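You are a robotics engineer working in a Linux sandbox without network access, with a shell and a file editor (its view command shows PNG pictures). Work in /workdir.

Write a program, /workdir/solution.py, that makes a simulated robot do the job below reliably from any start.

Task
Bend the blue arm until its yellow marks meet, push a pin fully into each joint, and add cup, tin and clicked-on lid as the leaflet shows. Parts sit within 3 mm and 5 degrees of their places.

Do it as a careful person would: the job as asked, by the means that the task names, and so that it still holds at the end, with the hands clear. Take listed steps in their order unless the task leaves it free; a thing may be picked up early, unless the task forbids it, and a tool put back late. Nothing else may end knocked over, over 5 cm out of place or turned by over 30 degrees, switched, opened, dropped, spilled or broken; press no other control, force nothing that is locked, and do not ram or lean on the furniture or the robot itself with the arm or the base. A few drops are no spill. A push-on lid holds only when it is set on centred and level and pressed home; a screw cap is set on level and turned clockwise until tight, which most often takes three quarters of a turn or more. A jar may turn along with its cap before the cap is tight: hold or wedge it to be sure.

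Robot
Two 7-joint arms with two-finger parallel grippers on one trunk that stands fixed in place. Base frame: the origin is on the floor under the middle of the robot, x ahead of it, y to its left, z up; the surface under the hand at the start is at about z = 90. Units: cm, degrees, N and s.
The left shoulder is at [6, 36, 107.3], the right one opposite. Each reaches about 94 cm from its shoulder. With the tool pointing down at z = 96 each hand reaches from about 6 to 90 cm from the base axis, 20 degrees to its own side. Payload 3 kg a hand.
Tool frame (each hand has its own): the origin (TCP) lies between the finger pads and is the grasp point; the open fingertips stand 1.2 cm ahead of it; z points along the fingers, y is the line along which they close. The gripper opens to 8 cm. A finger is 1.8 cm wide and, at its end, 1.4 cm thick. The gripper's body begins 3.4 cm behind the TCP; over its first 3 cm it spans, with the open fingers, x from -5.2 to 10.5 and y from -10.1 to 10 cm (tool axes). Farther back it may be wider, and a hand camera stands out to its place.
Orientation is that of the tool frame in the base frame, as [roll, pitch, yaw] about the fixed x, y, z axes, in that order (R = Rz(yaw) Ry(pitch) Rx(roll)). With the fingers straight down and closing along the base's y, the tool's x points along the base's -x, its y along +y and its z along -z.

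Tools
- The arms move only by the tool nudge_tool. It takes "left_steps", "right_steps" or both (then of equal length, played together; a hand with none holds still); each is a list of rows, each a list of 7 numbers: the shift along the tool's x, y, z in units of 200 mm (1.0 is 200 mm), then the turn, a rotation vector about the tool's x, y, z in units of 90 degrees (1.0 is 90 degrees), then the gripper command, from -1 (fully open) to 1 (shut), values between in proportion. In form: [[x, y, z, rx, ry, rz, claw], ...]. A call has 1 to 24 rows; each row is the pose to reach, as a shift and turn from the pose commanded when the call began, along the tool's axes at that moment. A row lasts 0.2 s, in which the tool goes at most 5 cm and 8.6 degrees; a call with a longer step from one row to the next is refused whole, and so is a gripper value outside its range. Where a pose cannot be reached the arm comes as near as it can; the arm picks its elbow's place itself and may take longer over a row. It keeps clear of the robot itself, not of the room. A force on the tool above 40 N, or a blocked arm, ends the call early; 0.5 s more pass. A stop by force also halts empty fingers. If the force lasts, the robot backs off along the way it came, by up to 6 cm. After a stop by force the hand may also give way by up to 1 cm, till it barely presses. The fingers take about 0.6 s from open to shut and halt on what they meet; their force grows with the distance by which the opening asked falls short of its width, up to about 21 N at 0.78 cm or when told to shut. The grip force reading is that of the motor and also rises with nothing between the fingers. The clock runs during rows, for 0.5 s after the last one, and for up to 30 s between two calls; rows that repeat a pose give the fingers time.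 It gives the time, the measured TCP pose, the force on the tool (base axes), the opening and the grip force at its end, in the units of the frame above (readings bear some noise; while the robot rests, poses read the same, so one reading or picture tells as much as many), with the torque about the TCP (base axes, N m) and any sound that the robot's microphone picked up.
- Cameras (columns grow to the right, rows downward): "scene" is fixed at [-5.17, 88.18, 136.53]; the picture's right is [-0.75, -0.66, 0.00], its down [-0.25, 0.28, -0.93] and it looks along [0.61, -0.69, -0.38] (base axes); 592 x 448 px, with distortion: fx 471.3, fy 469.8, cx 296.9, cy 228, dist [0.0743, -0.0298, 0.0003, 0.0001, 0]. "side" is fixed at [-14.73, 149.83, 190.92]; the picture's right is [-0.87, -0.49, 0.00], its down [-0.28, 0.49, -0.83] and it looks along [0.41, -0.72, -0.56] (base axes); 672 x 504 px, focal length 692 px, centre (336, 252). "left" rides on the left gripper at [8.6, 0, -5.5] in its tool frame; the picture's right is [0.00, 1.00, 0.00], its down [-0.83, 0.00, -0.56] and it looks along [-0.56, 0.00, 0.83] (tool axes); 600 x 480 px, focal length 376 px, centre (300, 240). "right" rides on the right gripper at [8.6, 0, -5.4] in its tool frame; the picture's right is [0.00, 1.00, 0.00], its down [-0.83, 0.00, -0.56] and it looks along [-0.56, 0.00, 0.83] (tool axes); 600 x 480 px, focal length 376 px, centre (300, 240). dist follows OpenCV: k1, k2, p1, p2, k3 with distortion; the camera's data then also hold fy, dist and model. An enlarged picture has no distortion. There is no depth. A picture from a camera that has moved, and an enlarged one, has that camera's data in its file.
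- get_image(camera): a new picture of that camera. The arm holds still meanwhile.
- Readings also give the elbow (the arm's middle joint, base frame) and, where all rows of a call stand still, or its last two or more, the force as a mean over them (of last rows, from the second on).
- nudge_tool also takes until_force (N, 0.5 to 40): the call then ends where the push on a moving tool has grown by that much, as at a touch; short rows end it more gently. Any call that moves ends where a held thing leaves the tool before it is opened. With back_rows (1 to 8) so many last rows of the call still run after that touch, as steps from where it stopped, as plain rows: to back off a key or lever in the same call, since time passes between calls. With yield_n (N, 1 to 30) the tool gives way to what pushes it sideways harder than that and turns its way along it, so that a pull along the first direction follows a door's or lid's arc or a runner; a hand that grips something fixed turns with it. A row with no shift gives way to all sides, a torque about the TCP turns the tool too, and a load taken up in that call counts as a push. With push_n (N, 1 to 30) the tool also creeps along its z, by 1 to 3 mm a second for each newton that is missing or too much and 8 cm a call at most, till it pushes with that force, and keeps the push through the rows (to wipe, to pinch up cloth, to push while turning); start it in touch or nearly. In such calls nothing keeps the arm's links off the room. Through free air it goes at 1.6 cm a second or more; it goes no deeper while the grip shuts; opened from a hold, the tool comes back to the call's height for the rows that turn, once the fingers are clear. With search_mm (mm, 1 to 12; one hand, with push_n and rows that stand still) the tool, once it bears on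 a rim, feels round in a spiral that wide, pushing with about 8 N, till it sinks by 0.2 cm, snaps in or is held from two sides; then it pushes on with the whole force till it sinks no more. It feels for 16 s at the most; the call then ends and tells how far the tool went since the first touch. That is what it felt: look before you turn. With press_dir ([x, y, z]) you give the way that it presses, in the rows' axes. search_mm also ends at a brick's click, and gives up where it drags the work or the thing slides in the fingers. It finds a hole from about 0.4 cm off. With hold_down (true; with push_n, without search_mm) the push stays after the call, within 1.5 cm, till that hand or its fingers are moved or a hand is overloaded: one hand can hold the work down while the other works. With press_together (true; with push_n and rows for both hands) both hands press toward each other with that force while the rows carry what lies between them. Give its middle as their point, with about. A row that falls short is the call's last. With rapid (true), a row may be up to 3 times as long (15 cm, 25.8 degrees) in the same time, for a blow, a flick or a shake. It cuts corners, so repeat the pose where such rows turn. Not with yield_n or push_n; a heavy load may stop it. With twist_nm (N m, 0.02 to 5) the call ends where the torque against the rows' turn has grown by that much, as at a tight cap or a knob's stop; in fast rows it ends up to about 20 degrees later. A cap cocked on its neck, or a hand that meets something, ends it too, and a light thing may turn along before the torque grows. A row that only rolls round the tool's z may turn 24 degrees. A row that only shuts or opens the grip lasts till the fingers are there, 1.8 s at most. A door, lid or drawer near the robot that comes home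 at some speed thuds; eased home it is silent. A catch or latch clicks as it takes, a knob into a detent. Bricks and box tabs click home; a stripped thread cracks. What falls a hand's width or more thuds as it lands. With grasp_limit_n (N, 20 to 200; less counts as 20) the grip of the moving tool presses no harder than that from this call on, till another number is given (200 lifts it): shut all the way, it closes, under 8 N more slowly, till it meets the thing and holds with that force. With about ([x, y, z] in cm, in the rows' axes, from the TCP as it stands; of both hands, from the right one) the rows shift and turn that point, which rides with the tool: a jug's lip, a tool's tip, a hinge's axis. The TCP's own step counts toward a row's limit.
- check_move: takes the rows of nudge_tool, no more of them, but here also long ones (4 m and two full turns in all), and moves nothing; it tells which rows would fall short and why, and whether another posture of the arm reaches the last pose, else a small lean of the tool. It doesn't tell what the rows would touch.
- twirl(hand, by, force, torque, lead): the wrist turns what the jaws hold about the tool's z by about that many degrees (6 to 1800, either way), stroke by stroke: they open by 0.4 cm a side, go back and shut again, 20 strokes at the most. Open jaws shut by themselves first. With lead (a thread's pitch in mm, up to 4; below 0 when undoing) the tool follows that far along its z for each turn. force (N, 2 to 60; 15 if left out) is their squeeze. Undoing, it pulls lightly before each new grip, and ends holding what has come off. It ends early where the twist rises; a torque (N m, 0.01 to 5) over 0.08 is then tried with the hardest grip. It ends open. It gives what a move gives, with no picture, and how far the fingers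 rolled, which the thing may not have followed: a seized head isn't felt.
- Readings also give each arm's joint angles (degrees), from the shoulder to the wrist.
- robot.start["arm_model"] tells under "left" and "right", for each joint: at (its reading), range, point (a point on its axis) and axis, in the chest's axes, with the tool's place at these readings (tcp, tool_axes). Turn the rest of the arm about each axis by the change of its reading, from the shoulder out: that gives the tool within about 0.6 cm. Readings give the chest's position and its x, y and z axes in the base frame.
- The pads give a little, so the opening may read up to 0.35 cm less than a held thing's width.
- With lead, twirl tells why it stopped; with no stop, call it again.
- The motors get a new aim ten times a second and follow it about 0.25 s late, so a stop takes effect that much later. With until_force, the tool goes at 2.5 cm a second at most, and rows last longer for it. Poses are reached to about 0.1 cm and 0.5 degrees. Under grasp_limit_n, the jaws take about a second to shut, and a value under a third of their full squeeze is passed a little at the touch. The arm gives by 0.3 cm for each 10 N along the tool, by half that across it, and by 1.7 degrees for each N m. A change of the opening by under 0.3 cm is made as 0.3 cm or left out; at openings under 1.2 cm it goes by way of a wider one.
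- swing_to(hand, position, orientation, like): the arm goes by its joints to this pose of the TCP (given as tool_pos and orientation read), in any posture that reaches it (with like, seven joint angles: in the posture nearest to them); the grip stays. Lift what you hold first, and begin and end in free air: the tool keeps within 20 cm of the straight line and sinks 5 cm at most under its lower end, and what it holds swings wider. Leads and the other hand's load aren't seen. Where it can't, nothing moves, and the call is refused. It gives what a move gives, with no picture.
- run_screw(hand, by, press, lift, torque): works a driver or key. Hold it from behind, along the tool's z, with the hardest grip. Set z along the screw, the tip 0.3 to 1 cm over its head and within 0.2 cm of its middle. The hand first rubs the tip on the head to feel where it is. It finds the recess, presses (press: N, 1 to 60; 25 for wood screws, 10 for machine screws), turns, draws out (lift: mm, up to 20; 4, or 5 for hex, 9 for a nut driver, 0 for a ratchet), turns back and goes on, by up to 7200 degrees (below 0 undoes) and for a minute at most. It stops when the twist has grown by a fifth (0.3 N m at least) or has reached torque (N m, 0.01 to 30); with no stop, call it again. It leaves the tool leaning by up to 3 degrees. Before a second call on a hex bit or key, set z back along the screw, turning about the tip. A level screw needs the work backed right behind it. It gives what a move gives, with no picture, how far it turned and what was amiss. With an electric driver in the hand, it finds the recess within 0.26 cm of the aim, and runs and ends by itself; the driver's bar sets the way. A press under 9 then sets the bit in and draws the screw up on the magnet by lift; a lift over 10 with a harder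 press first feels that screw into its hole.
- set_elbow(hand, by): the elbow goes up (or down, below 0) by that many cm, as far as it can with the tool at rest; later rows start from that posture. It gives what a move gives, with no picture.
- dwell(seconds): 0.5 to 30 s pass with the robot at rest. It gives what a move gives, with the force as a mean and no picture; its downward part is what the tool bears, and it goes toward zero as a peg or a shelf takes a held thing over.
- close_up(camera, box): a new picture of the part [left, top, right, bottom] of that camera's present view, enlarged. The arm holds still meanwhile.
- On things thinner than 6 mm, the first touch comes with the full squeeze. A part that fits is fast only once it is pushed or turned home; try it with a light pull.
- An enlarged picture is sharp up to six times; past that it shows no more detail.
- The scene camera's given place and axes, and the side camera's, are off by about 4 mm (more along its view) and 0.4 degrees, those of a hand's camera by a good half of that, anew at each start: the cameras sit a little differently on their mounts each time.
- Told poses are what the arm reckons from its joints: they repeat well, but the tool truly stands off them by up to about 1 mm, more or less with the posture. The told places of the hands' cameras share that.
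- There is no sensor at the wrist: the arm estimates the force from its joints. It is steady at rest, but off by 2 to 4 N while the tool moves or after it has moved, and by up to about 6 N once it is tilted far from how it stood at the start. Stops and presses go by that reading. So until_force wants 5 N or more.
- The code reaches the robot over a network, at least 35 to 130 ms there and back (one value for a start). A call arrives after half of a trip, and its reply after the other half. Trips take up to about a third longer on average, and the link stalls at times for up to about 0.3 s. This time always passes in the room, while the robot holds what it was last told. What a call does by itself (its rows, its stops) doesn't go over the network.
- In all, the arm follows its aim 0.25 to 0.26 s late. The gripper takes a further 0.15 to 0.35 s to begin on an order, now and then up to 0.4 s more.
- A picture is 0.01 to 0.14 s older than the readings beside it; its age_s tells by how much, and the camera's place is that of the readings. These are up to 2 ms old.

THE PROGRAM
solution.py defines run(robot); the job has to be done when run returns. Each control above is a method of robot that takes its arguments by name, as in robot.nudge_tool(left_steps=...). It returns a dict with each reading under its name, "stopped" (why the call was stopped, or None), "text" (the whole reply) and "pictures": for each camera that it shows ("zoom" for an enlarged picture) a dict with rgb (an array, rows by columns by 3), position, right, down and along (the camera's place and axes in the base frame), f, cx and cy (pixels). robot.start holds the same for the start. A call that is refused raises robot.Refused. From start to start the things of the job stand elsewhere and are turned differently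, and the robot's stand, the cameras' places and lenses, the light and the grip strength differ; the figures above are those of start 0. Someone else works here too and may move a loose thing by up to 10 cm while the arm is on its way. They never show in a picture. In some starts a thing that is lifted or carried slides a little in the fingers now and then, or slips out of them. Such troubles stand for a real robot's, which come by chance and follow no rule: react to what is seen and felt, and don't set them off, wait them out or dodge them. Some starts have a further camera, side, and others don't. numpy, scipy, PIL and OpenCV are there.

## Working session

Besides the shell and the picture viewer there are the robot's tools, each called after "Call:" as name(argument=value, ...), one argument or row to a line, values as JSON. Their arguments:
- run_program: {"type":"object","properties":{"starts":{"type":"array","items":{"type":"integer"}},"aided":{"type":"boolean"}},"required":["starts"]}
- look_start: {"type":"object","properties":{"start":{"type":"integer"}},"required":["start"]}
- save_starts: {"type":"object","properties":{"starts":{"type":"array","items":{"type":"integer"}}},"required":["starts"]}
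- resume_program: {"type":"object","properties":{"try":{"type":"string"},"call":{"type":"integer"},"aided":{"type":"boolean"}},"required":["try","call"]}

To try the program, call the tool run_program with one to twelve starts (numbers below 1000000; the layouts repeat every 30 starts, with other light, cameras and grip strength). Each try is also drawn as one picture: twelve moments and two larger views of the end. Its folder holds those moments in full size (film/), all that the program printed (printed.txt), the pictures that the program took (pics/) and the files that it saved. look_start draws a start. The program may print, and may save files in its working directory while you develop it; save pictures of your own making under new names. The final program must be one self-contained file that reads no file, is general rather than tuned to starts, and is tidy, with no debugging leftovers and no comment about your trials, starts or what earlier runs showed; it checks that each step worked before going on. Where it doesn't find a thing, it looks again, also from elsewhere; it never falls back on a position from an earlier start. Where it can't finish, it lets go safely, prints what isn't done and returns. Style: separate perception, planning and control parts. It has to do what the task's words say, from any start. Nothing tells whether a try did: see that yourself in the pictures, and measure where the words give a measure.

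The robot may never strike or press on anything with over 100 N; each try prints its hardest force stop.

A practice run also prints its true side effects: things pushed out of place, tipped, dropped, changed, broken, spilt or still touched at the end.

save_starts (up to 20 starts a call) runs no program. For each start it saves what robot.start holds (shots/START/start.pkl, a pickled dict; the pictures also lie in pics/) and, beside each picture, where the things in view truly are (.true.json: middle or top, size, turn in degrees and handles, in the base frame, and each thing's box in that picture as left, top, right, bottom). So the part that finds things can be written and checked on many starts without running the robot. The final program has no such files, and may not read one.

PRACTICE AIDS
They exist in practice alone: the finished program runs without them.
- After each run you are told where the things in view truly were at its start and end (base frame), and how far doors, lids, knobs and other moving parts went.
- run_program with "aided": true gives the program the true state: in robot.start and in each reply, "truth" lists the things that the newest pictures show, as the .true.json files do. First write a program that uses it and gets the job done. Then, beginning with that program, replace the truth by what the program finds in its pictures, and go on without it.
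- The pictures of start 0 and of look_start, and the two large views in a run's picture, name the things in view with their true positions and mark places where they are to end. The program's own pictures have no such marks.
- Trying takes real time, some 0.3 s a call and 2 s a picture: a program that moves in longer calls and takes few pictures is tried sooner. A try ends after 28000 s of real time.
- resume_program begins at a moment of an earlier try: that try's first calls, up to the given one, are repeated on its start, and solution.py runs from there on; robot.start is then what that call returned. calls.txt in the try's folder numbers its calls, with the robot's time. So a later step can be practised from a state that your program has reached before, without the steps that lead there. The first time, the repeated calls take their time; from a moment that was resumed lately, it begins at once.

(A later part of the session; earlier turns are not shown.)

```bash
cd /workdir && cat src/f_kinematics.py src/g_motion.py src/g_move_looks.py
```

```text
# --------------------------------------------------------------------------
# Planning: the robot's kinematics
# --------------------------------------------------------------------------


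class Chain:
    """One of the robot's arms, from the model that the robot tells at the start."""

    def __init__(self, model, chest):
        self.at = np.array(model["at"], float)
        self.low, self.high = np.array(model["range"], float).T
        self.points = chest(model["point"])
        self.axes = unit(np.array(model["axis"], float) @ chest.R.T)
        tool_axes = Rotation.from_matrix(np.array(model["tool_axes"], float).T).as_matrix()
        self.home = chest @ Pose(model["tcp"], tool_axes)
        self.cross = np.array([np.cross(np.eye(3), a) for a in self.axes])
        self.square = self.cross @ self.cross

    def frames(self, q):
        """For joint angles of shape (n, 7): how each link has turned and shifted from the model's."""
        angle = np.radians(q - self.at)[..., None, None]
        turns = np.eye(3) + np.sin(angle) * self.cross + (1 - np.cos(angle)) * self.square
        shifts = self.points - np.einsum("njab,jb->nja", turns, self.points)
        for j in range(1, 7):
            shifts[:, j] = shifts[:, j - 1] + np.einsum("nab,nb->na", turns[:, j - 1], shifts[:, j])
            turns[:, j] = turns[:, j - 1] @ turns[:, j]
        return turns, shifts

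    def tool(self, q):
        turns, shifts = self.frames(np.atleast_2d(q))
        return Pose(shifts[0, 6], turns[0, 6]) @ self.home

    def room(self, q):
        """Degrees to the nearest joint limit."""
        return np.minimum(q - self.low, self.high - q).min(-1)

    def solve(self, places, turns, seeds, steps=40):
        """Joint angles for a batch of tool poses, kept off the limits, and which were reached."""
        q = np.array(seeds, float)
        for step in range(steps + 1):
            R, p = self.frames(q)
            tip = p[:, 6] + R[:, 6] @ self.home.p
            twist = Rotation.from_matrix(turns @ (R[:, 6] @ self.home.R).transpose(0, 2, 1)).as_rotvec()
            error = np.hstack([places - tip, 30 * twist])
            if step == steps:
                return q, np.linalg.norm(error, axis=1) < 0.15
            ways = np.einsum("njab,jb->nja", R, self.axes)
            arms = tip[:, None] - p - np.einsum("njab,jb->nja", R, self.points)
            J = np.concatenate([np.cross(ways, arms), 30 * ways], 2)
            inverse = J @ np.linalg.inv(J.transpose(0, 2, 1) @ J + 2.0 * np.eye(6))
            away = np.exp((self.low - q) / 15) - np.exp((q - self.high) / 15)
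            away *= 0.4 * (step < steps - 4)
            change = away + np.einsum("njk,nk->nj", inverse, error - np.einsum("njk,nj->nk", J, away))
            change = np.degrees(change)
            change *= np.minimum(1, 25 / np.maximum(np.abs(change).max(1, keepdims=True), 1e-9))
            q = np.clip(q + change, self.low + 1, self.high - 1)



# --------------------------------------------------------------------------
# Planning: keeping clear of things
# --------------------------------------------------------------------------

# The room that fingers, gripper and arm must keep, and what all of them keep more in a swing.
FINGER_ROOM, GRIPPER_ROOM, ARM_ROOM, SWING_ROOM = 0.12, 0.4, 1.2, 2.0
JOINT_ROOM = 6.0


def balls(xs, ys, zs, radius):
    return np.array([(x, y, z, radius) for x in xs for y in ys for z in zs], float)


GRIPPER = np.vstack([
    balls((-1.55, 1.55), np.linspace(-9.7, 9.7, 15), (-3.9,), 0.5),
    balls((0,), np.linspace(-8.2, 8.2, 8), (-6.0, -8.6), 2.15),
    balls((-4.8, -3.3), (-1.25, 1.25), (-4.9, -6.35, -7.8), 0.45),
    [(x, y, -12.0, 1.3) for x, y in circle(3.2, n=10)],
    [(0, 0, -9.0, 3.3), (0, 0, -14.5, 4.5), (8.9, 0, -6.6, 2.1), (6.0, 0, -8.0, 0.9), (4.2, 0, -8.8, 0.9),
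     (-2, 4, -12.8, 2.4), (-4, 2, -12.8, 2.4), (-4, 6, -12.5, 2.0), (-6, 4, -12.5, 2.0)],
]) + (0, 0, 0, GRIPPER_ROOM)


def finger_balls(gap):
    """Points on both fingers, with the room that they need as radius."""
    sections = ((1.2, 0.41, (0, 0.7, 1.4)), (1.06, 0.75, (0, 0.7, 1.4)), (0.6, 0.88, (0, 1.4)),
                (-0.55, 0.88, (0, 1.45)), (-1.5, 1.0, (0.8, 2.1)), (-2.4, 1.05, (1.0, 2.6)), (-3.4, 1.05, (2.6,)))
    return np.vstack([balls((-half, half), [side * (gap / 2 + y) for y in ys for side in (1, -1)], (z,), FINGER_ROOM)
                      for z, half, ys in sections])


def carried(spheres, places, turns):
    """Spheres of shape (m, 4) or (n, m, 4), put into each of n frames."""
    centres = spheres[..., :3] @ turns.transpose(0, 2, 1) + places[:, None]
    return np.concatenate([centres, np.broadcast_to(spheres[..., 3:], centres.shape[:2] + (1,))], -1)


def clearance(spheres, obstacles, reach=4.0):
    """For each row of spheres, the least distance from the obstacles, up to reach."""
    centres, radii = spheres[..., :3].reshape(-1, 3), spheres[..., 3].reshape(-1)
    x, y, z = np.ascontiguousarray(centres.T)
    pad = radii + reach
    least = np.full(len(centres), reach)
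    for solid, pose in obstacles:
        corners = pose(solid.corners)
        low, high = corners.min(0), corners.max(0)
        near = np.flatnonzero((z - pad < high[2]) & (y - pad < high[1]) & (y + pad > low[1])
                              & (x - pad < high[0]) & (x + pad > low[0]))
        if len(near):
            apart = solid.clearance((centres[near] - pose.p) @ pose.R) - radii[near]
            least[near] = np.minimum(least[near], apart)
    return least.reshape(spheres.shape[:-1]).min(-1)


def above(spheres, height):
    return (spheres[..., 2] - spheres[..., 3]).min(-1) - height


def apart(a, b):
    """The least distance between two sets of spheres, row by row."""
    between = np.linalg.norm(a[..., :, None, :3] - b[..., None, :, :3], axis=-1)
    return (between - a[..., :, None, 3] - b[..., None, :, 3]).min((-1, -2))


class Body:
    """Spheres that cover one of the robot's arms."""

    def __init__(self, chain):
        self.chain = chain
        shoulder, upper, elbow, wrist = chain.points[1:5]
        ahead = chain.axes[4] * np.sign(chain.axes[4] @ (wrist - elbow))
        side, tool = chain.axes[5], chain.home
        motor = tool(Z * -20.7)
        near = [(0, shoulder - 12 * Z, 7), (0, shoulder - 24 * Z, 9), (1, shoulder - 6 * chain.axes[1], 7),
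                (1, shoulder + 6 * chain.axes[1], 7)]
        near += [(2, shoulder + (upper - shoulder) * share, 6.5) for share in (0.3, 0.55, 0.8)]
        middle = [(2, elbow + chain.axes[3] * out, 6.3) for out in (-5, 5)]
        middle += [(4, wrist - ahead * back + side * out, radius)
                   for back, out, radius in ((30, 0, 6.2), (22, 1.5, 6.0), (15, 6, 4.3))]
        far = [(4, wrist - 8 * ahead + 8.5 * side, 4.0), (4, wrist + 7.5 * side, 5.5), (4, wrist + 3 * side, 5.4),
               (5, wrist - side, 4.8), (5, (wrist + motor) / 2, 4.8), (5, motor - 3.5 * tool.z, 5.0),
               (5, motor + tool.z, 4.8)]
        hand = [(6, tool(centre), radius) for centre, radius in (
            ((0, 0, -1), 4.5), ((0, -7, -7), 4.5), ((0, 7, -7), 4.5), ((-1, 0, -8), 5), ((8.5, 0, -7), 2.6),
            ((-4.5, 4.5, -12.5), 3.2))]
        parts = near + middle + far + hand
        self.links = np.array([link for link, _, _ in parts])
        self.spheres = np.array([(*centre, radius) for _, centre, radius in parts])
        self.near, self.middle, self.far = np.cumsum([len(near), len(middle), len(far)])

    def at(self, q):
        """The spheres, the tool's places and the tool's axes for joint angles of shape (n, 7)."""
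        R, p = self.chain.frames(q)
        spheres = np.tile(self.spheres, (len(q), 1, 1))
        spheres[..., :3] = np.einsum("nmab,mb->nma", R[:, self.links], self.spheres[:, :3]) + p[:, self.links]
        return spheres, p[:, 6] + R[:, 6] @ self.chain.home.p, R[:, 6] @ self.chain.home.R


class Step:
    """One pose of a way, with the fingers' gap, the load, and what is to be kept clear of there.

    The gripper and the arm keep clear of the obstacles and of the touched solids, the fingers of
    the obstacles only. The load's spheres are given in the tool's frame.
    """

    def __init__(self, pose, gap, obstacles, touched=(), load=None, room=0.0):
        self.pose, self.gap, self.load, self.room = pose, gap, load, room
        self.obstacles, self.touched = obstacles, touched


class Way:
    """Steps for a hand to go through in straight lines. The first and last lie in free air."""

    def __init__(self, steps, cost, choice=None, group=None):
        self.steps, self.cost, self.choice, self.group = steps, cost, choice, group
        self.hand = self.joints = None

    @property
    def poses(self):
        return [step.pose for step in self.steps]

    def with_room(self, share):
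        """This way, asking for only a share of the extra room that its ends keep."""
        for step in self.steps:
            step.room *= share
        return self


class Planner:
    """Chooses among ways, and finds postures and swings for them."""

    def __init__(self, start):
        chest = Pose(start["chest position"], np.array(start["chest axes"], float).T)
        self.chains = {hand: Chain(start["arm_model"][hand], chest) for hand in HANDS}
        self.bodies = {hand: Body(self.chains[hand]) for hand in HANDS}
        self.stands = np.array([(*picture["position"], 8.0) for name, picture in start["pictures"].items()
                                if name not in HANDS]).reshape(-1, 4)
        self.floor = TABLE
        self.random = np.random.default_rng(0)

    def hand_slack(self, steps):
        """For steps among the same obstacles: the room to spare, and that from the table."""
        places = np.array([step.pose.p for step in steps])
        turns = np.array([step.pose.R for step in steps])
        outlines = {gap: finger_balls(gap) for gap in {step.gap for step in steps}}
        fingers = np.array([outlines[step.gap] for step in steps])
        if steps[0].load is not None:
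            fingers = np.concatenate([fingers, [step.load for step in steps]], 1)
        fingers, gripper = carried(fingers, places, turns), carried(GRIPPER, places, turns)
        first = steps[0]
        slack = np.minimum(clearance(fingers, first.obstacles),
                           clearance(gripper, list(first.obstacles) + list(first.touched)))
        slack = np.minimum(slack, above(gripper, self.floor))
        return slack - first.room, above(fingers, self.floor) - first.room

    def arm_slack(self, hand, q, postures, obstacles):
        """The room that the arm's links have to spare from the things, the table and the robot."""
        body = self.bodies[hand]
        spheres = body.at(q)[0]
        links = spheres[:, body.near:body.far]
        other = np.vstack([self.bodies[OTHER[hand]].at(postures[OTHER[hand]][None])[0][0], self.stands])
        return np.min([clearance(links, obstacles, 6.0) - ARM_ROOM, above(links, self.floor) - ARM_ROOM,
                       links[..., 0].min(1) + 14, apart(spheres[:, body.near:], other) - 3,
                       apart(spheres[:, body.middle:], spheres[:, :body.near]) - 1,
                       apart(spheres[:, body.far:], spheres[:, body.near:body.middle]) + 1], 0)

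    def clear_ways(self, ways):
        """The ways on which the hand touches nothing, made dearer the closer they pass."""
        least = np.full(len(ways), 1.5)
        left = np.arange(len(ways))
        for k in np.argsort([step.room for step in ways[0].steps], kind="stable") if ways else ():
            if len(left):
                slack, height = self.hand_slack([ways[i].steps[k] for i in left])
                least[left] = np.minimum(least[left], slack + ways[0].steps[k].room / 2)
                left = left[(slack > 0) & (height > 0)]
        for i in left:
            ways[i].cost += 1.5 * (1.5 - least[i]) ** 2
        return [ways[i] for i in left]

    def track(self, hand, ways, q, postures):
        """What it costs the arm to go through each way from its posture q; inf where it cannot."""
        chain = self.chains[hand]
        room, slack = chain.room(q), np.full(len(q), 4.0)
        for k, step in enumerate(ways[0].steps):
            live = np.flatnonzero((room > JOINT_ROOM) & (slack > 0))
            if len(live):
                poses = [ways[i].steps[k].pose for i in live]
                q[live], reached = chain.solve(np.array([pose.p for pose in poses]),
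                                               np.array([pose.R for pose in poses]), q[live], 4)
                room[live] = np.minimum(room[live], np.where(reached, chain.room(q[live]), 0))
                solids = list(step.obstacles) + list(step.touched)
                slack[live] = np.minimum(slack[live], self.arm_slack(hand, q[live], postures, solids) - step.room)
        cost = 3 * np.maximum(0, 1 - room / 30) ** 2 + 2 * (1 - slack / 4) ** 2
        return np.where((room > JOINT_ROOM) & (slack > 0), cost, np.inf)

    def reachable(self, hand, ways, postures, keep=10, seeds=8):
        """Copies of the cheapest clear ways of each group that a hand can take, with a posture for each."""
        chain, now = self.chains[hand], postures[hand]
        groups = {}
        for way in sorted(ways, key=lambda way: way.cost):
            groups.setdefault(way.group, []).append(way)
        tried = [way for group in groups.values() for way in group[:keep] for _ in range(seeds)]
        if not tried:
            return []
        q = chain.at + self.random.normal(size=(len(tried), 7)) * (40, 20, 40, 20, 60, 30, 0)
        q[:, 6] = self.random.uniform(chain.low[6], chain.high[6], len(q))
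        q[::seeds] = now
        q, reached = chain.solve(np.array([way.steps[0].pose.p for way in tried]),
                                 np.array([way.steps[0].pose.R for way in tried]),
                                 np.clip(q, chain.low + 5, chain.high - 5), 30)
        costs = self.track(hand, tried, q.copy(), postures) + 0.004 * np.linalg.norm(q - now, axis=1)
        costs = np.where(reached, costs, np.inf).reshape(-1, seeds)
        found = []
        for row, best in enumerate(costs.argmin(1)):
            if np.isfinite(costs[row, best]):
                way = copy.copy(tried[row * seeds])
                way.hand, way.joints, way.cost = hand, q[row * seeds + best], way.cost + costs[row, best]
                found.append(way)
        return sorted(found, key=lambda way: way.cost)

    def still_open(self, hand, way, postures):
        """Whether a way can be taken from the posture that the arm has now."""
        return bool(self.clear_ways([way.with_room(0.0)])) and np.isfinite(
            self.track(hand, [way], postures[hand][None].copy(), postures)[0])

    def swing_slack(self, hand, q, postures, step):
        _, places, turns = self.bodies[hand].at(q)
        outline = [GRIPPER, finger_balls(step.gap)] + ([] if step.load is None else [step.load])
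        spheres = carried(np.vstack(outline), places, turns)
        over_table = places[:, 0] - (-np.inf if step.load is None else AREA_X[0])
        return np.min([clearance(spheres, step.obstacles), above(spheres, self.floor), over_table,
                       self.arm_slack(hand, q, postures, step.obstacles)], 0)

    def route(self, hand, goal, postures, step, roundabout=False):
        """Postures that lead to the goal by straight joint moves through free air, or None."""
        chain, start = self.chains[hand], postures[hand]
        ends = self.swing_slack(hand, np.array([start, goal]), postures, step)

        def free(a, b):
            q = np.linspace(a, b, 2 + int(np.abs(b - a).max() / 2.5))
            wanted = np.min([np.full(len(q), SWING_ROOM + 1.0)] + [
                slack - 0.4 + 0.04 * np.abs(q - end).max(1) for slack, end in zip(ends, (start, goal))], 0)
            return (self.swing_slack(hand, q, postures, step) > wanted).all()

        trees = [[[start]], [[goal]]]
        paths = [[start, goal]] if not roundabout and free(start, goal) else []
        for attempt in range(0 if paths else 500):
            if len(paths) >= 4 or (paths and attempt > 80):
                break
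            centre = start + (goal - start) * self.random.uniform()
            via = np.clip(centre + self.random.normal(size=7) * min(45, 12 + 0.4 * attempt),
                          chain.low + 10, chain.high - 10)
            if self.swing_slack(hand, via[None], postures, step)[0] > SWING_ROOM + 1.0:
                nearest = [min(tree, key=lambda path: np.linalg.norm(path[-1] - via)) for tree in trees]
                joined = [free(path[-1], via) for path in nearest]
                if all(joined):
                    paths.append(nearest[0] + [via] + nearest[1][::-1])
                elif any(joined):
                    trees[joined.index(True)].append(nearest[joined.index(True)] + [via])
        if not paths:
            return None
        path = min(paths, key=lambda path: np.linalg.norm(np.diff(path, axis=0), axis=1).sum())
        hops, i = [], 0
        while i < len(path) - 1:
            j = next(j for j in range(len(path) - 1, i, -1)
                     if j == i + 1 or (not roundabout and free(path[i], path[j])))
            hops, i = hops + self.hops(hand, path[i], path[j]), j
        return hops

    def hops(self, hand, a, b):
        """A joint move cut into pieces in which the tool neither strays nor sinks much."""
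        places = self.bodies[hand].at(np.linspace(a, b, 13))[1]
        strays = np.linalg.norm(places - np.linspace(places[0], places[-1], 13), axis=1).max()
        sinks = min(places[0, 2], places[-1, 2]) - places[:, 2].min()
        if strays < 13 and sinks < 3:
            return [b]
        return self.hops(hand, a, (a + b) / 2) + self.hops(hand, (a + b) / 2, b)


# --------------------------------------------------------------------------
# Planning: where to look from
# --------------------------------------------------------------------------

# What the hands keep out of until the things on the table have been found.
UNKNOWN = [(box(45, 110, -60, 70, TABLE, TABLE + 31), Pose())]
# The first looks, each as the hand, the camera's place and the point it aims at.
SURVEY = (("right", vec(32, -42, 138), vec(56, -38, TABLE)), ("right", vec(36, -12, 138), vec(62, -4, TABLE)),
          ("right", vec(50, -28, 140), vec(78, 6, TABLE + 6)), ("left", vec(38, 14, 138), vec(68, 20, TABLE)),
          ("left", vec(52, 44, 141), vec(78, 18, TABLE + 4)), ("left", vec(34, 46, 138), vec(58, 38, TABLE)))


def look_ways(eye, target, obstacles, hiders=()):
    """Poses of an open hand whose camera sees the target from near the given place."""
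    frame, distance = axes_along(eye - target), np.linalg.norm(eye - target)
    ways = []
    for tilt, turn in [(0, 0)] + list(itertools.product((12, 25, 40), range(0, 360, 60))):
        out = frame @ spin(heading(turn) * tilt) @ Z
        place = target + distance * out
        if first_hit(hiders, place, (target - place)[None])[0][0] > 1 - 1.0 / distance:
            for roll in range(-135, 181, 45):
                camera = Pose(place, axes(-out, Y if abs(out[1]) < 0.9 else X) @ spin(Z * roll))
                step = Step(camera @ CAMERA.inverse(), 8.0, obstacles, room=SWING_ROOM)
                ways.append(Way([step], tilt / 8 + abs(roll) / 200))
    return ways
```

```bash
cd /workdir && cat src/j_control.py src/e_tracker.py dev/log.py dev/sl.sh
```

```text
# --------------------------------------------------------------------------
# Control: the robot's hands and cameras
# --------------------------------------------------------------------------


class Setback(Exception):
    """A step did not work out and is to be tried afresh."""


class Refusal(Setback):
    """The robot would not carry a call out."""


def euler_of(R):
    pitch = math.atan2(-R[2, 0], math.hypot(R[0, 0], R[1, 0]))
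    yaw = math.atan2(R[1, 0], R[0, 0])
    rest = (spin(Z * math.degrees(yaw)) @ spin(Y * math.degrees(pitch))).T @ R
    return [math.degrees(angle) for angle in (math.atan2(rest[2, 1], rest[2, 2]), pitch, yaw)]


class Hand:
    """One arm with its gripper and camera; the readings are shared with the other one."""

    def __init__(self, robot, name, readings):
        self.robot, self.name, self.readings = robot, name, readings
        self.aim = self.pose
        self.opening = self.gap
        self.heard = ""

    def reading(self, what):
        return np.array(self.readings[f"{self.name}_{what}"], float)

    @property
    def pose(self):
        turn = Rotation.from_euler("xyz", self.reading("orientation"), degrees=True)
        return Pose(self.reading("tool_pos"), turn.as_matrix())

    @property
    def joints(self):
        return self.reading("joint angles")

    @property
    def gap(self):
        return float(self.reading("finger_gap"))

    @property
    def force(self):
        return self.reading("force")

    def call(self, control, **arguments):
        try:
            reply = getattr(self.robot, control)(**arguments)
        except self.robot.Refused as refusal:
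            raise Refusal(f"{control} was refused: {refusal}") from None
        self.readings.update(reply)
        self.heard += "".join(line for line in reply["text"].splitlines() if line.startswith("heard"))
        if "heard" in reply["text"]: log("  HEARD", [line for line in reply["text"].splitlines() if line.startswith("heard")])
        return reply

    def follow(self, poses, **guard):
        """Go through closely spaced poses. Tells whether a force or a block ended that early."""
        for first in range(0, len(poses), 24):
            some = poses[first:first + 24]
            moves = [self.aim.inverse() @ pose for pose in some]
            claw = min(1.0, max(-1.0, 1 - self.opening / 4))
            rows = [[*map(float, move.p / 20), *map(float, spin_of(move.R) / 90), claw] for move in moves]
            reply = self.call("nudge_tool", **{f"{self.name}_steps": rows}, **guard)
            self.aim = some[-1]
            if reply["stopped"]:
                self.aim = self.pose
                return True
        return False

    def go(self, *poses, pace=2.5, **guard):
        """Go through the poses in straight lines, pace cm a row, and come to rest."""
        rows = []
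        for pose in poses:
            rows += (rows[-1] if rows else self.aim).line_to(pose, pace, min(7.0, 4 * pace))
        return self.follow(rows + rows[-1:], **guard)

    def turn_about(self, pivot, axis, angle):
        """Carry what is held round an axis, making up for the arm's give. Tells how far it went."""
        start, hinge = self.aim, Pose(pivot, axes_along(axis))
        first, asked, gone = azimuth(hinge.inverse()(self.pose.p)), 0.0, 0.0
        for _ in range(4):
            more = angle - gone
            if abs(more) < 0.2 or abs(asked + more - angle) > 5:
                break
            turns = np.linspace(asked, asked + more, 2 + int(abs(more) / 2.5))[1:]
            arc = [hinge @ Pose(R=spin(Z * turn)) @ hinge.inverse() @ start for turn in turns]
            stopped = self.follow(arc + arc[-1:])
            asked, gone = asked + more, (azimuth(hinge.inverse()(self.pose.p)) - first + 180) % 360 - 180
            if stopped:
                break
        return gone

    def feel_in(self, way):
        """Press lightly along a direction, and feel round for the hole that lies there."""
        self.follow([self.aim] * 2, push_n=10.0, search_mm=6.0, press_dir=(way @ self.aim.R).tolist())
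        self.aim = self.pose

    def set_gap(self, gap):
        if gap != self.opening:
            self.opening = gap
            self.follow([self.aim] * 3)

    def swing(self, pose, joints):
        reply = self.call("swing_to", hand=self.name, position=pose.p.tolist(), orientation=euler_of(pose.R),
                          like=joints.tolist())
        self.aim = self.pose if reply["stopped"] else pose
        if reply["stopped"]:
            raise Setback(f"a swing was stopped: {reply['stopped']}")

    def picture(self, box=None):
        if box is None:
            shot = self.call("get_image", camera=self.name)["pictures"][self.name]
        else:
            shot = self.call("close_up", camera=self.name, box=[float(edge) for edge in box])["pictures"]["zoom"]
        return View(shot, self.name, self.pose, self.gap)


class Mover:
    """Takes one hand at a time to where its next way begins, while the other one waits aside."""

    def __init__(self, robot):
        self.readings = dict(robot.start)
        self.hands = {name: Hand(robot, name, self.readings) for name in HANDS}
        self.planner = Planner(robot.start)
        self.rests = {name: Pose((34, 52 * SIDE[name], 130), axes(-Z, -X)) for name in HANDS}
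        self.parked = {name: chain.solve(self.rests[name].p[None], self.rests[name].R[None], chain.at[None])[0][0]
                       for name, chain in self.planner.chains.items()}

    def postures(self, name):
        """The posture of this arm, and that in which the other one will wait."""
        return {name: self.hands[name].joints, OTHER[name]: self.parked[OTHER[name]]}

    def cheapest(self, batches, names=HANDS, keep=24, seeds=8):
        """Among batches of ways, the cheapest clear one that a hand can take, or None."""
        ways = [way for batch in batches for way in self.planner.clear_ways(batch)]
        found = [way for name in names for way in self.planner.reachable(name, ways, self.postures(name), keep, seeds)]
        return min(found, key=lambda way: way.cost, default=None)

    def swing(self, name, joints, step):
        hand, chain = self.hands[name], self.planner.chains[name]
        for attempt in range(3):
            route = self.planner.route(name, joints, {n: self.hands[n].joints for n in HANDS}, step, attempt > 0)
            if route is None:
                raise Setback("no free route")
            try:
                for q in route[:-1]:
                    hand.swing(chain.tool(q), q)
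                return hand.swing(step.pose, joints)
            except Refusal:
                continue
        raise Setback("the swings were refused")

    def park(self, name, obstacles):
        hand = self.hands[name]
        if hand.aim.distance(self.rests[name])[0] > 1:
            self.swing(name, self.parked[name], Step(self.rests[name], hand.gap, obstacles))

    def begin(self, way):
        """Bring the way's hand to its first pose."""
        first = way.steps[0]
        self.park(OTHER[way.hand], first.obstacles)
        self.swing(way.hand, way.joints, first)
        return self.hands[way.hand]


# --------------------------------------------------------------------------
# Perception: keeping the scene up to date
# --------------------------------------------------------------------------

COUNTS = {"cup": 1, "pin": 4, "tin": 1, "lid": 1}
MOUNT_SPREAD = (0.2, 0.2, 0.3, 0.25, 0.25, 0.25)
# How far the tool may truly stand off its told pose.
STRAY_SPREAD = (0.07, 0.07, 0.07, 0.1, 0.1, 0.1)
TRUSTED = 0.52


class Tracker:
    """Follows the things on the table, and learns how each hand's camera truly sits on its mount.

    The scene holds the blue arm where it stands relative to the tool's told pose at the last look;
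    offset tells how far that is from its true place.
    """

    def __init__(self):
        self.scene = Scene()
        self.mounts, self.offset = np.zeros(12), np.zeros(8)
        self.covariance = np.diag(np.square((1, 1, 0.05, 4, 1, 1, 1, 1) + 2 * MOUNT_SPREAD))
        self.unseen = np.zeros((0, 3))

    @staticmethod
    def camera(view, mounts, stray=np.zeros(6)):
        first = 6 * HANDS.index(view.hand)
        true_mount = view.tool @ small_pose(stray) @ CAMERA @ small_pose(mounts[first:first + 6])
        return true_mount @ (view.tool @ CAMERA).inverse() @ view.told

    def calibrate(self, views):
        """Learn a camera's mount from its open fingers, which stand alike in all of its views."""
        blend = copy.copy(views[0])
        blend.rgb, blend.gap = np.mean([view.rgb for view in views], 0), None
        fingers = [(solid, blend.tool) for solid in finger_solids(views[0].gap)]
        first = 6 * HANDS.index(blend.hand)
        guesses = [self.mounts + shift * np.eye(12)[first + axis]
                   for axis, shift in ((0, 0.0), (0, -0.25), (0, 0.25), (1, -0.25), (1, 0.25))]
        fit = max((fit_edges([blend], lambda _: fingers, guess, self.covariance[8:, 8:], (0.7, 0.4, 0.2, 0.1, 0.06),
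                             lambda values, _: self.camera(blend, values), spacing=0.1, tolerance=0.04)
                   for guess in guesses), key=lambda fit: fit.quality)
        if fit.quality > 0.7:
            self.mounts, self.covariance[8:, 8:] = fit.values, fit.covariance + np.eye(12) * 0.02 ** 2

    def survey(self, views):
        """Find the blue arm, the furniture and the parts. Tells whether the blue arm was found."""
        scene = self.scene
        for hand in HANDS:
            self.calibrate([view for view in views if view.hand == hand])
        for view in views:
            view.camera = self.camera(view, self.mounts)
        base = find_base(views)
        if base is None:
            return False
        scene.arm = np.append(base, np.zeros(4))
        if not self.find_joints(views):
            scene.arm = None
            return False
        for name, solid, find in (("holder", HOLDER, find_holder), ("leaflet", LEAFLET, find_leaflet)):
            pose = find(views, scene.solids())
            if pose is not None:
                scene.furniture[name] = (solid, pose)
        self.search_anew()
        self.search(views)
        return True

    def fit_arm(self, views, arm, covariance, reaches, links=5):
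        """Fit the first links of the blue arm, the cameras' mounts and how the tool strays in each view."""
        prior = np.concatenate([arm, self.mounts, np.zeros(6 * len(views))])
        return fit_edges(views, lambda values: self.scene.assembly(values[:8], links), prior,
                         block_diag(covariance, np.diag(np.square(STRAY_SPREAD * len(views)))), reaches,
                         lambda values, i: self.camera(views[i], values[8:20], values[20 + 6 * i:]),
                         self.scene.solids(links=0), 0.5)

    def adopt(self, fit, views):
        """Take a fit over if all links agree with the views, and tell whether they do."""
        riders = self.scene.riders()
        shown, shares = fit.by_group([len(items) for items in LINKS] + [len(PARTS[thing.kind]) for thing in riders])
        self.last=fit;fit.parts=(shown,shares)
        good = fit.quality > 0.6 and fit.count > 40 and (shares[:5][shown[:5] > 30] > 0.5).all()
        if good:
            self.covariance, self.mounts = fit.covariance[:20, :20], fit.values[8:20]
            self.offset[:3] = -views[0].tool.R @ fit.values[20:23] * (len(views) == 1)
            self.scene.set_arm(fit.values[:8] + self.offset)
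            for thing, count, share in zip(riders, shown[5:], shares[5:]):
                if count > 12:
                    thing.confirmed = share > (0.3 if thing.confirmed else 0.5)
        for view in views:
            view.camera = self.camera(view, self.mounts)
        return good

    def find_joints(self, views):
        """Find all joint angles afresh, from the base outward."""
        arm, covariance = self.scene.arm - self.offset, self.covariance.copy()
        covariance[4:8, 4:8] += np.eye(4) * 10.0 ** 2
        for joint in range(4):
            arm = self.fit_arm(views, arm, covariance, (1.0, 0.5, 0.25), joint + 1).values[:8]
            arm[4 + joint] = find_angle(views, arm, joint, self.scene.solids(links=0))
        return self.adopt(self.fit_arm(views, arm, covariance, (0.8, 0.4, 0.2, 0.12)), views)

    def loosen(self, spreads):
        """Take in that each joint may have turned by about so much."""
        self.covariance[4:8, 4:8] += np.diag(np.square(spreads))

    def follow_arm(self, view):
        """Refit the blue arm. Tells whether the view shows it as expected."""
        return self.adopt(self.fit_arm([view], self.scene.arm - self.offset, self.covariance, (0.7, 0.4, 0.2, 0.12)),
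                          [view])

    def follow_parts(self, view, held=None):
        """Refit the loose parts that the view should show, and look for any that have been moved."""
        scene = self.scene
        for thing in scene.things:
            others = scene.solids([thing])
            if thing.link is None and thing is not held and view.sees(thing.skin(), others).mean() > 0.5:
                pose, fit = fit_resting(thing.kind, thing.pose, [view], scene, others)
                if fit.quality > TRUSTED and fit.count > 15:
                    thing.pose, thing.view, thing.sure = pose, view, True
                elif view.shows(thing, others, 0.7):
                    thing.sure = False
        self.search([view])

    def missing(self, kind):
        return COUNTS[kind] - sum(thing.sure for thing in self.scene.things if thing.kind == kind)

    def search_anew(self):
        """Count all of the table as not yet searched."""
        cells = table_cells(TABLE + 1.5, 3.0).reshape(-1, 1, 3)
        self.unseen = cells[clearance(np.dstack([cells, np.zeros((len(cells), 1))]), self.scene.solids()) > 0, 0]

    def next_to_search(self, near):
        """The spot that is nearest to a given one among those not yet searched, or None."""
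        if not len(self.unseen):
            return None
        nearest = np.linalg.norm(self.unseen - near, axis=1).argmin()
        spot = self.unseen[nearest]
        self.unseen = self.unseen[np.linalg.norm(self.unseen - spot, axis=1) > 4]
        return spot

    def search(self, views):
        scene = self.scene
        for kind, view in itertools.product(COUNTS, views):
            for rests in (RESTS[kind][:1], RESTS[kind][1:]):
                if self.missing(kind) > 0 or (rests[0] == RESTS[kind][0] and kind in ("pin", "cup")):
                    self.search_view(kind, rests, view, views)
        for kind in COUNTS:
            if self.missing(kind) <= 0:
                scene.things = [thing for thing in scene.things if thing.sure or thing.kind != kind]
        for view in views:
            if len(self.unseen):
                rays = [view.sees(self.unseen + shift, scene.solids()) for shift in (2 * X, -2 * X, 2 * Y, -2 * Y)]
                close = np.linalg.norm(self.unseen - view.camera.p, axis=1) < 62
                self.unseen = self.unseen[(np.sum(rays, 0) < 3) | ~close]

    def search_view(self, kind, rests, view, views):
        scene = self.scene

        def known():
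            return scene.solids([thing for thing in scene.things if not thing.sure])

        for pixel in eye_catchers(view, kind, known()):
            fits = [fit_resting(kind, guess, views, scene, known())
                    for guess in distinct(matching_poses(view, kind, pixel, rests, scene, known()))[:3]]
            if fits:
                pose, fit = max(fits, key=lambda pair: pair[1].quality)
                thing = Thing(kind, pose, view)
                if (fit.quality > TRUSTED and fit.count > 25 and view.shows(thing, known(), 0.4)
                        and clearance(thing.bulk(), known()) > -0.7):
                    self.enter(thing)

    def enter(self, found):
        """Add a part to the scene, as the nearest one of its kind that has been lost if there is any."""
        lost = [thing for thing in self.scene.loose(found.kind) if not thing.sure]
        if lost:
            thing = min(lost, key=lambda thing: np.linalg.norm(thing.pose.p - found.pose.p))
            thing.pose, thing.view, thing.sure = found.pose, found.view, True
        else:
            self.scene.things.append(found)

    def in_hand(self, thing, view):
        """The pose of a held part, which may have slid or turned between the fingers.

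        A pin that is seen from its end does not show how far away it is.
        """
        pivot = thing.pose(Z * EYE_CATCHER[thing.kind][0])
        sight = Pose(pivot, axes(pivot - view.camera.p, view.tool.R[:, 1]))
        guesses = [sight @ Pose(Y * shift, spin(X * turn)) @ sight.inverse() @ thing.pose
                   for shift in (0, -0.5, 0.5) for turn in (0, -12, 12)]
        end_on = thing.kind == "pin" and abs(thing.pose.z @ sight.z) > 0.7
        spread = (0.05, 0.4, 0.003 if end_on else 0.3, 8, 1, 1)
        others = self.scene.solids([thing])
        fits = [fit_part(thing.kind, guess, [view], others, spread, sight.R, (0.5, 0.25, 0.12, 0.08), 0.12)
                for guess in guesses]
        best = max(fit.count * fit.quality for _, fit in fits)
        pose, fit = next(pair for pair in fits if pair[1].count * pair[1].quality >= 0.85 * best)
        self.last=fit
        return pose if fit.quality > TRUSTED and fit.count > 25 else None


def log(*items):
    def f(x):
        if isinstance(x, np.ndarray): return "[" + " ".join(f"{v:.2f}" if abs(x).max() < 130 and len(x) != 7 else f"{v:.0f}" for v in x) + "]"
        if isinstance(x, (float, np.floating)): return f"{x:.2f}"
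        if isinstance(x, (list, tuple)): return "(" + " ".join(f(v) for v in x) + ")"
        return str(x)
    with open("log.txt", "a") as out: out.write(" ".join(f(x) for x in items) + "\n")


def truth(readings, thing, tool):
    best = None
    for t in readings.get("truth") or []:
        if t["name"].endswith(thing.kind):
            c = np.array(t["centre"], float)
            if np.linalg.norm(c - thing.middle) < 6:
                R = spin(Z * t["yaw"]) @ spin(X * t["tilt"])
                best = (tool.inverse()(c), t["yaw"], t["tilt"], "model mid", tool.inverse()(thing.pose(Z * {"pin": 1.8, "tin": 3.5, "lid": 1.7, "cup": 2.6}[thing.kind])))
    return best


def truth_arm(readings):
    T = {t["name"]: t.get("now") for t in readings.get("truth") or []}
    return [T.get("blue " + k, "-") for k in ("turret", "upper arm", "forearm", "wrist")] if T else ""
#!/bin/sh
# short log
for d in "$@"; do echo "== $d"; grep -v "^  from\|^  look\|^  turned\|HEARD (heard: click\|^  held\|^  seen\|^  grip\|^  lid\|^survey" $d/log.txt | sed -E 's/\[(-?[0-9]+ ){6}-?[0-9]+\] //; s/^(  in [A-Za-z]+ [-0-9.]+).*/\1/; s/^(  pressed [A-Za-z]+ [-0-9.]+).*/\1/; s/^(bend . [a-z]+).*/\1/' | cut -c1-100 | paste -sd' ' | sed 's/ pick/\npick/g; s/ shove /\nshove /g; s/  */ /g'; done
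```

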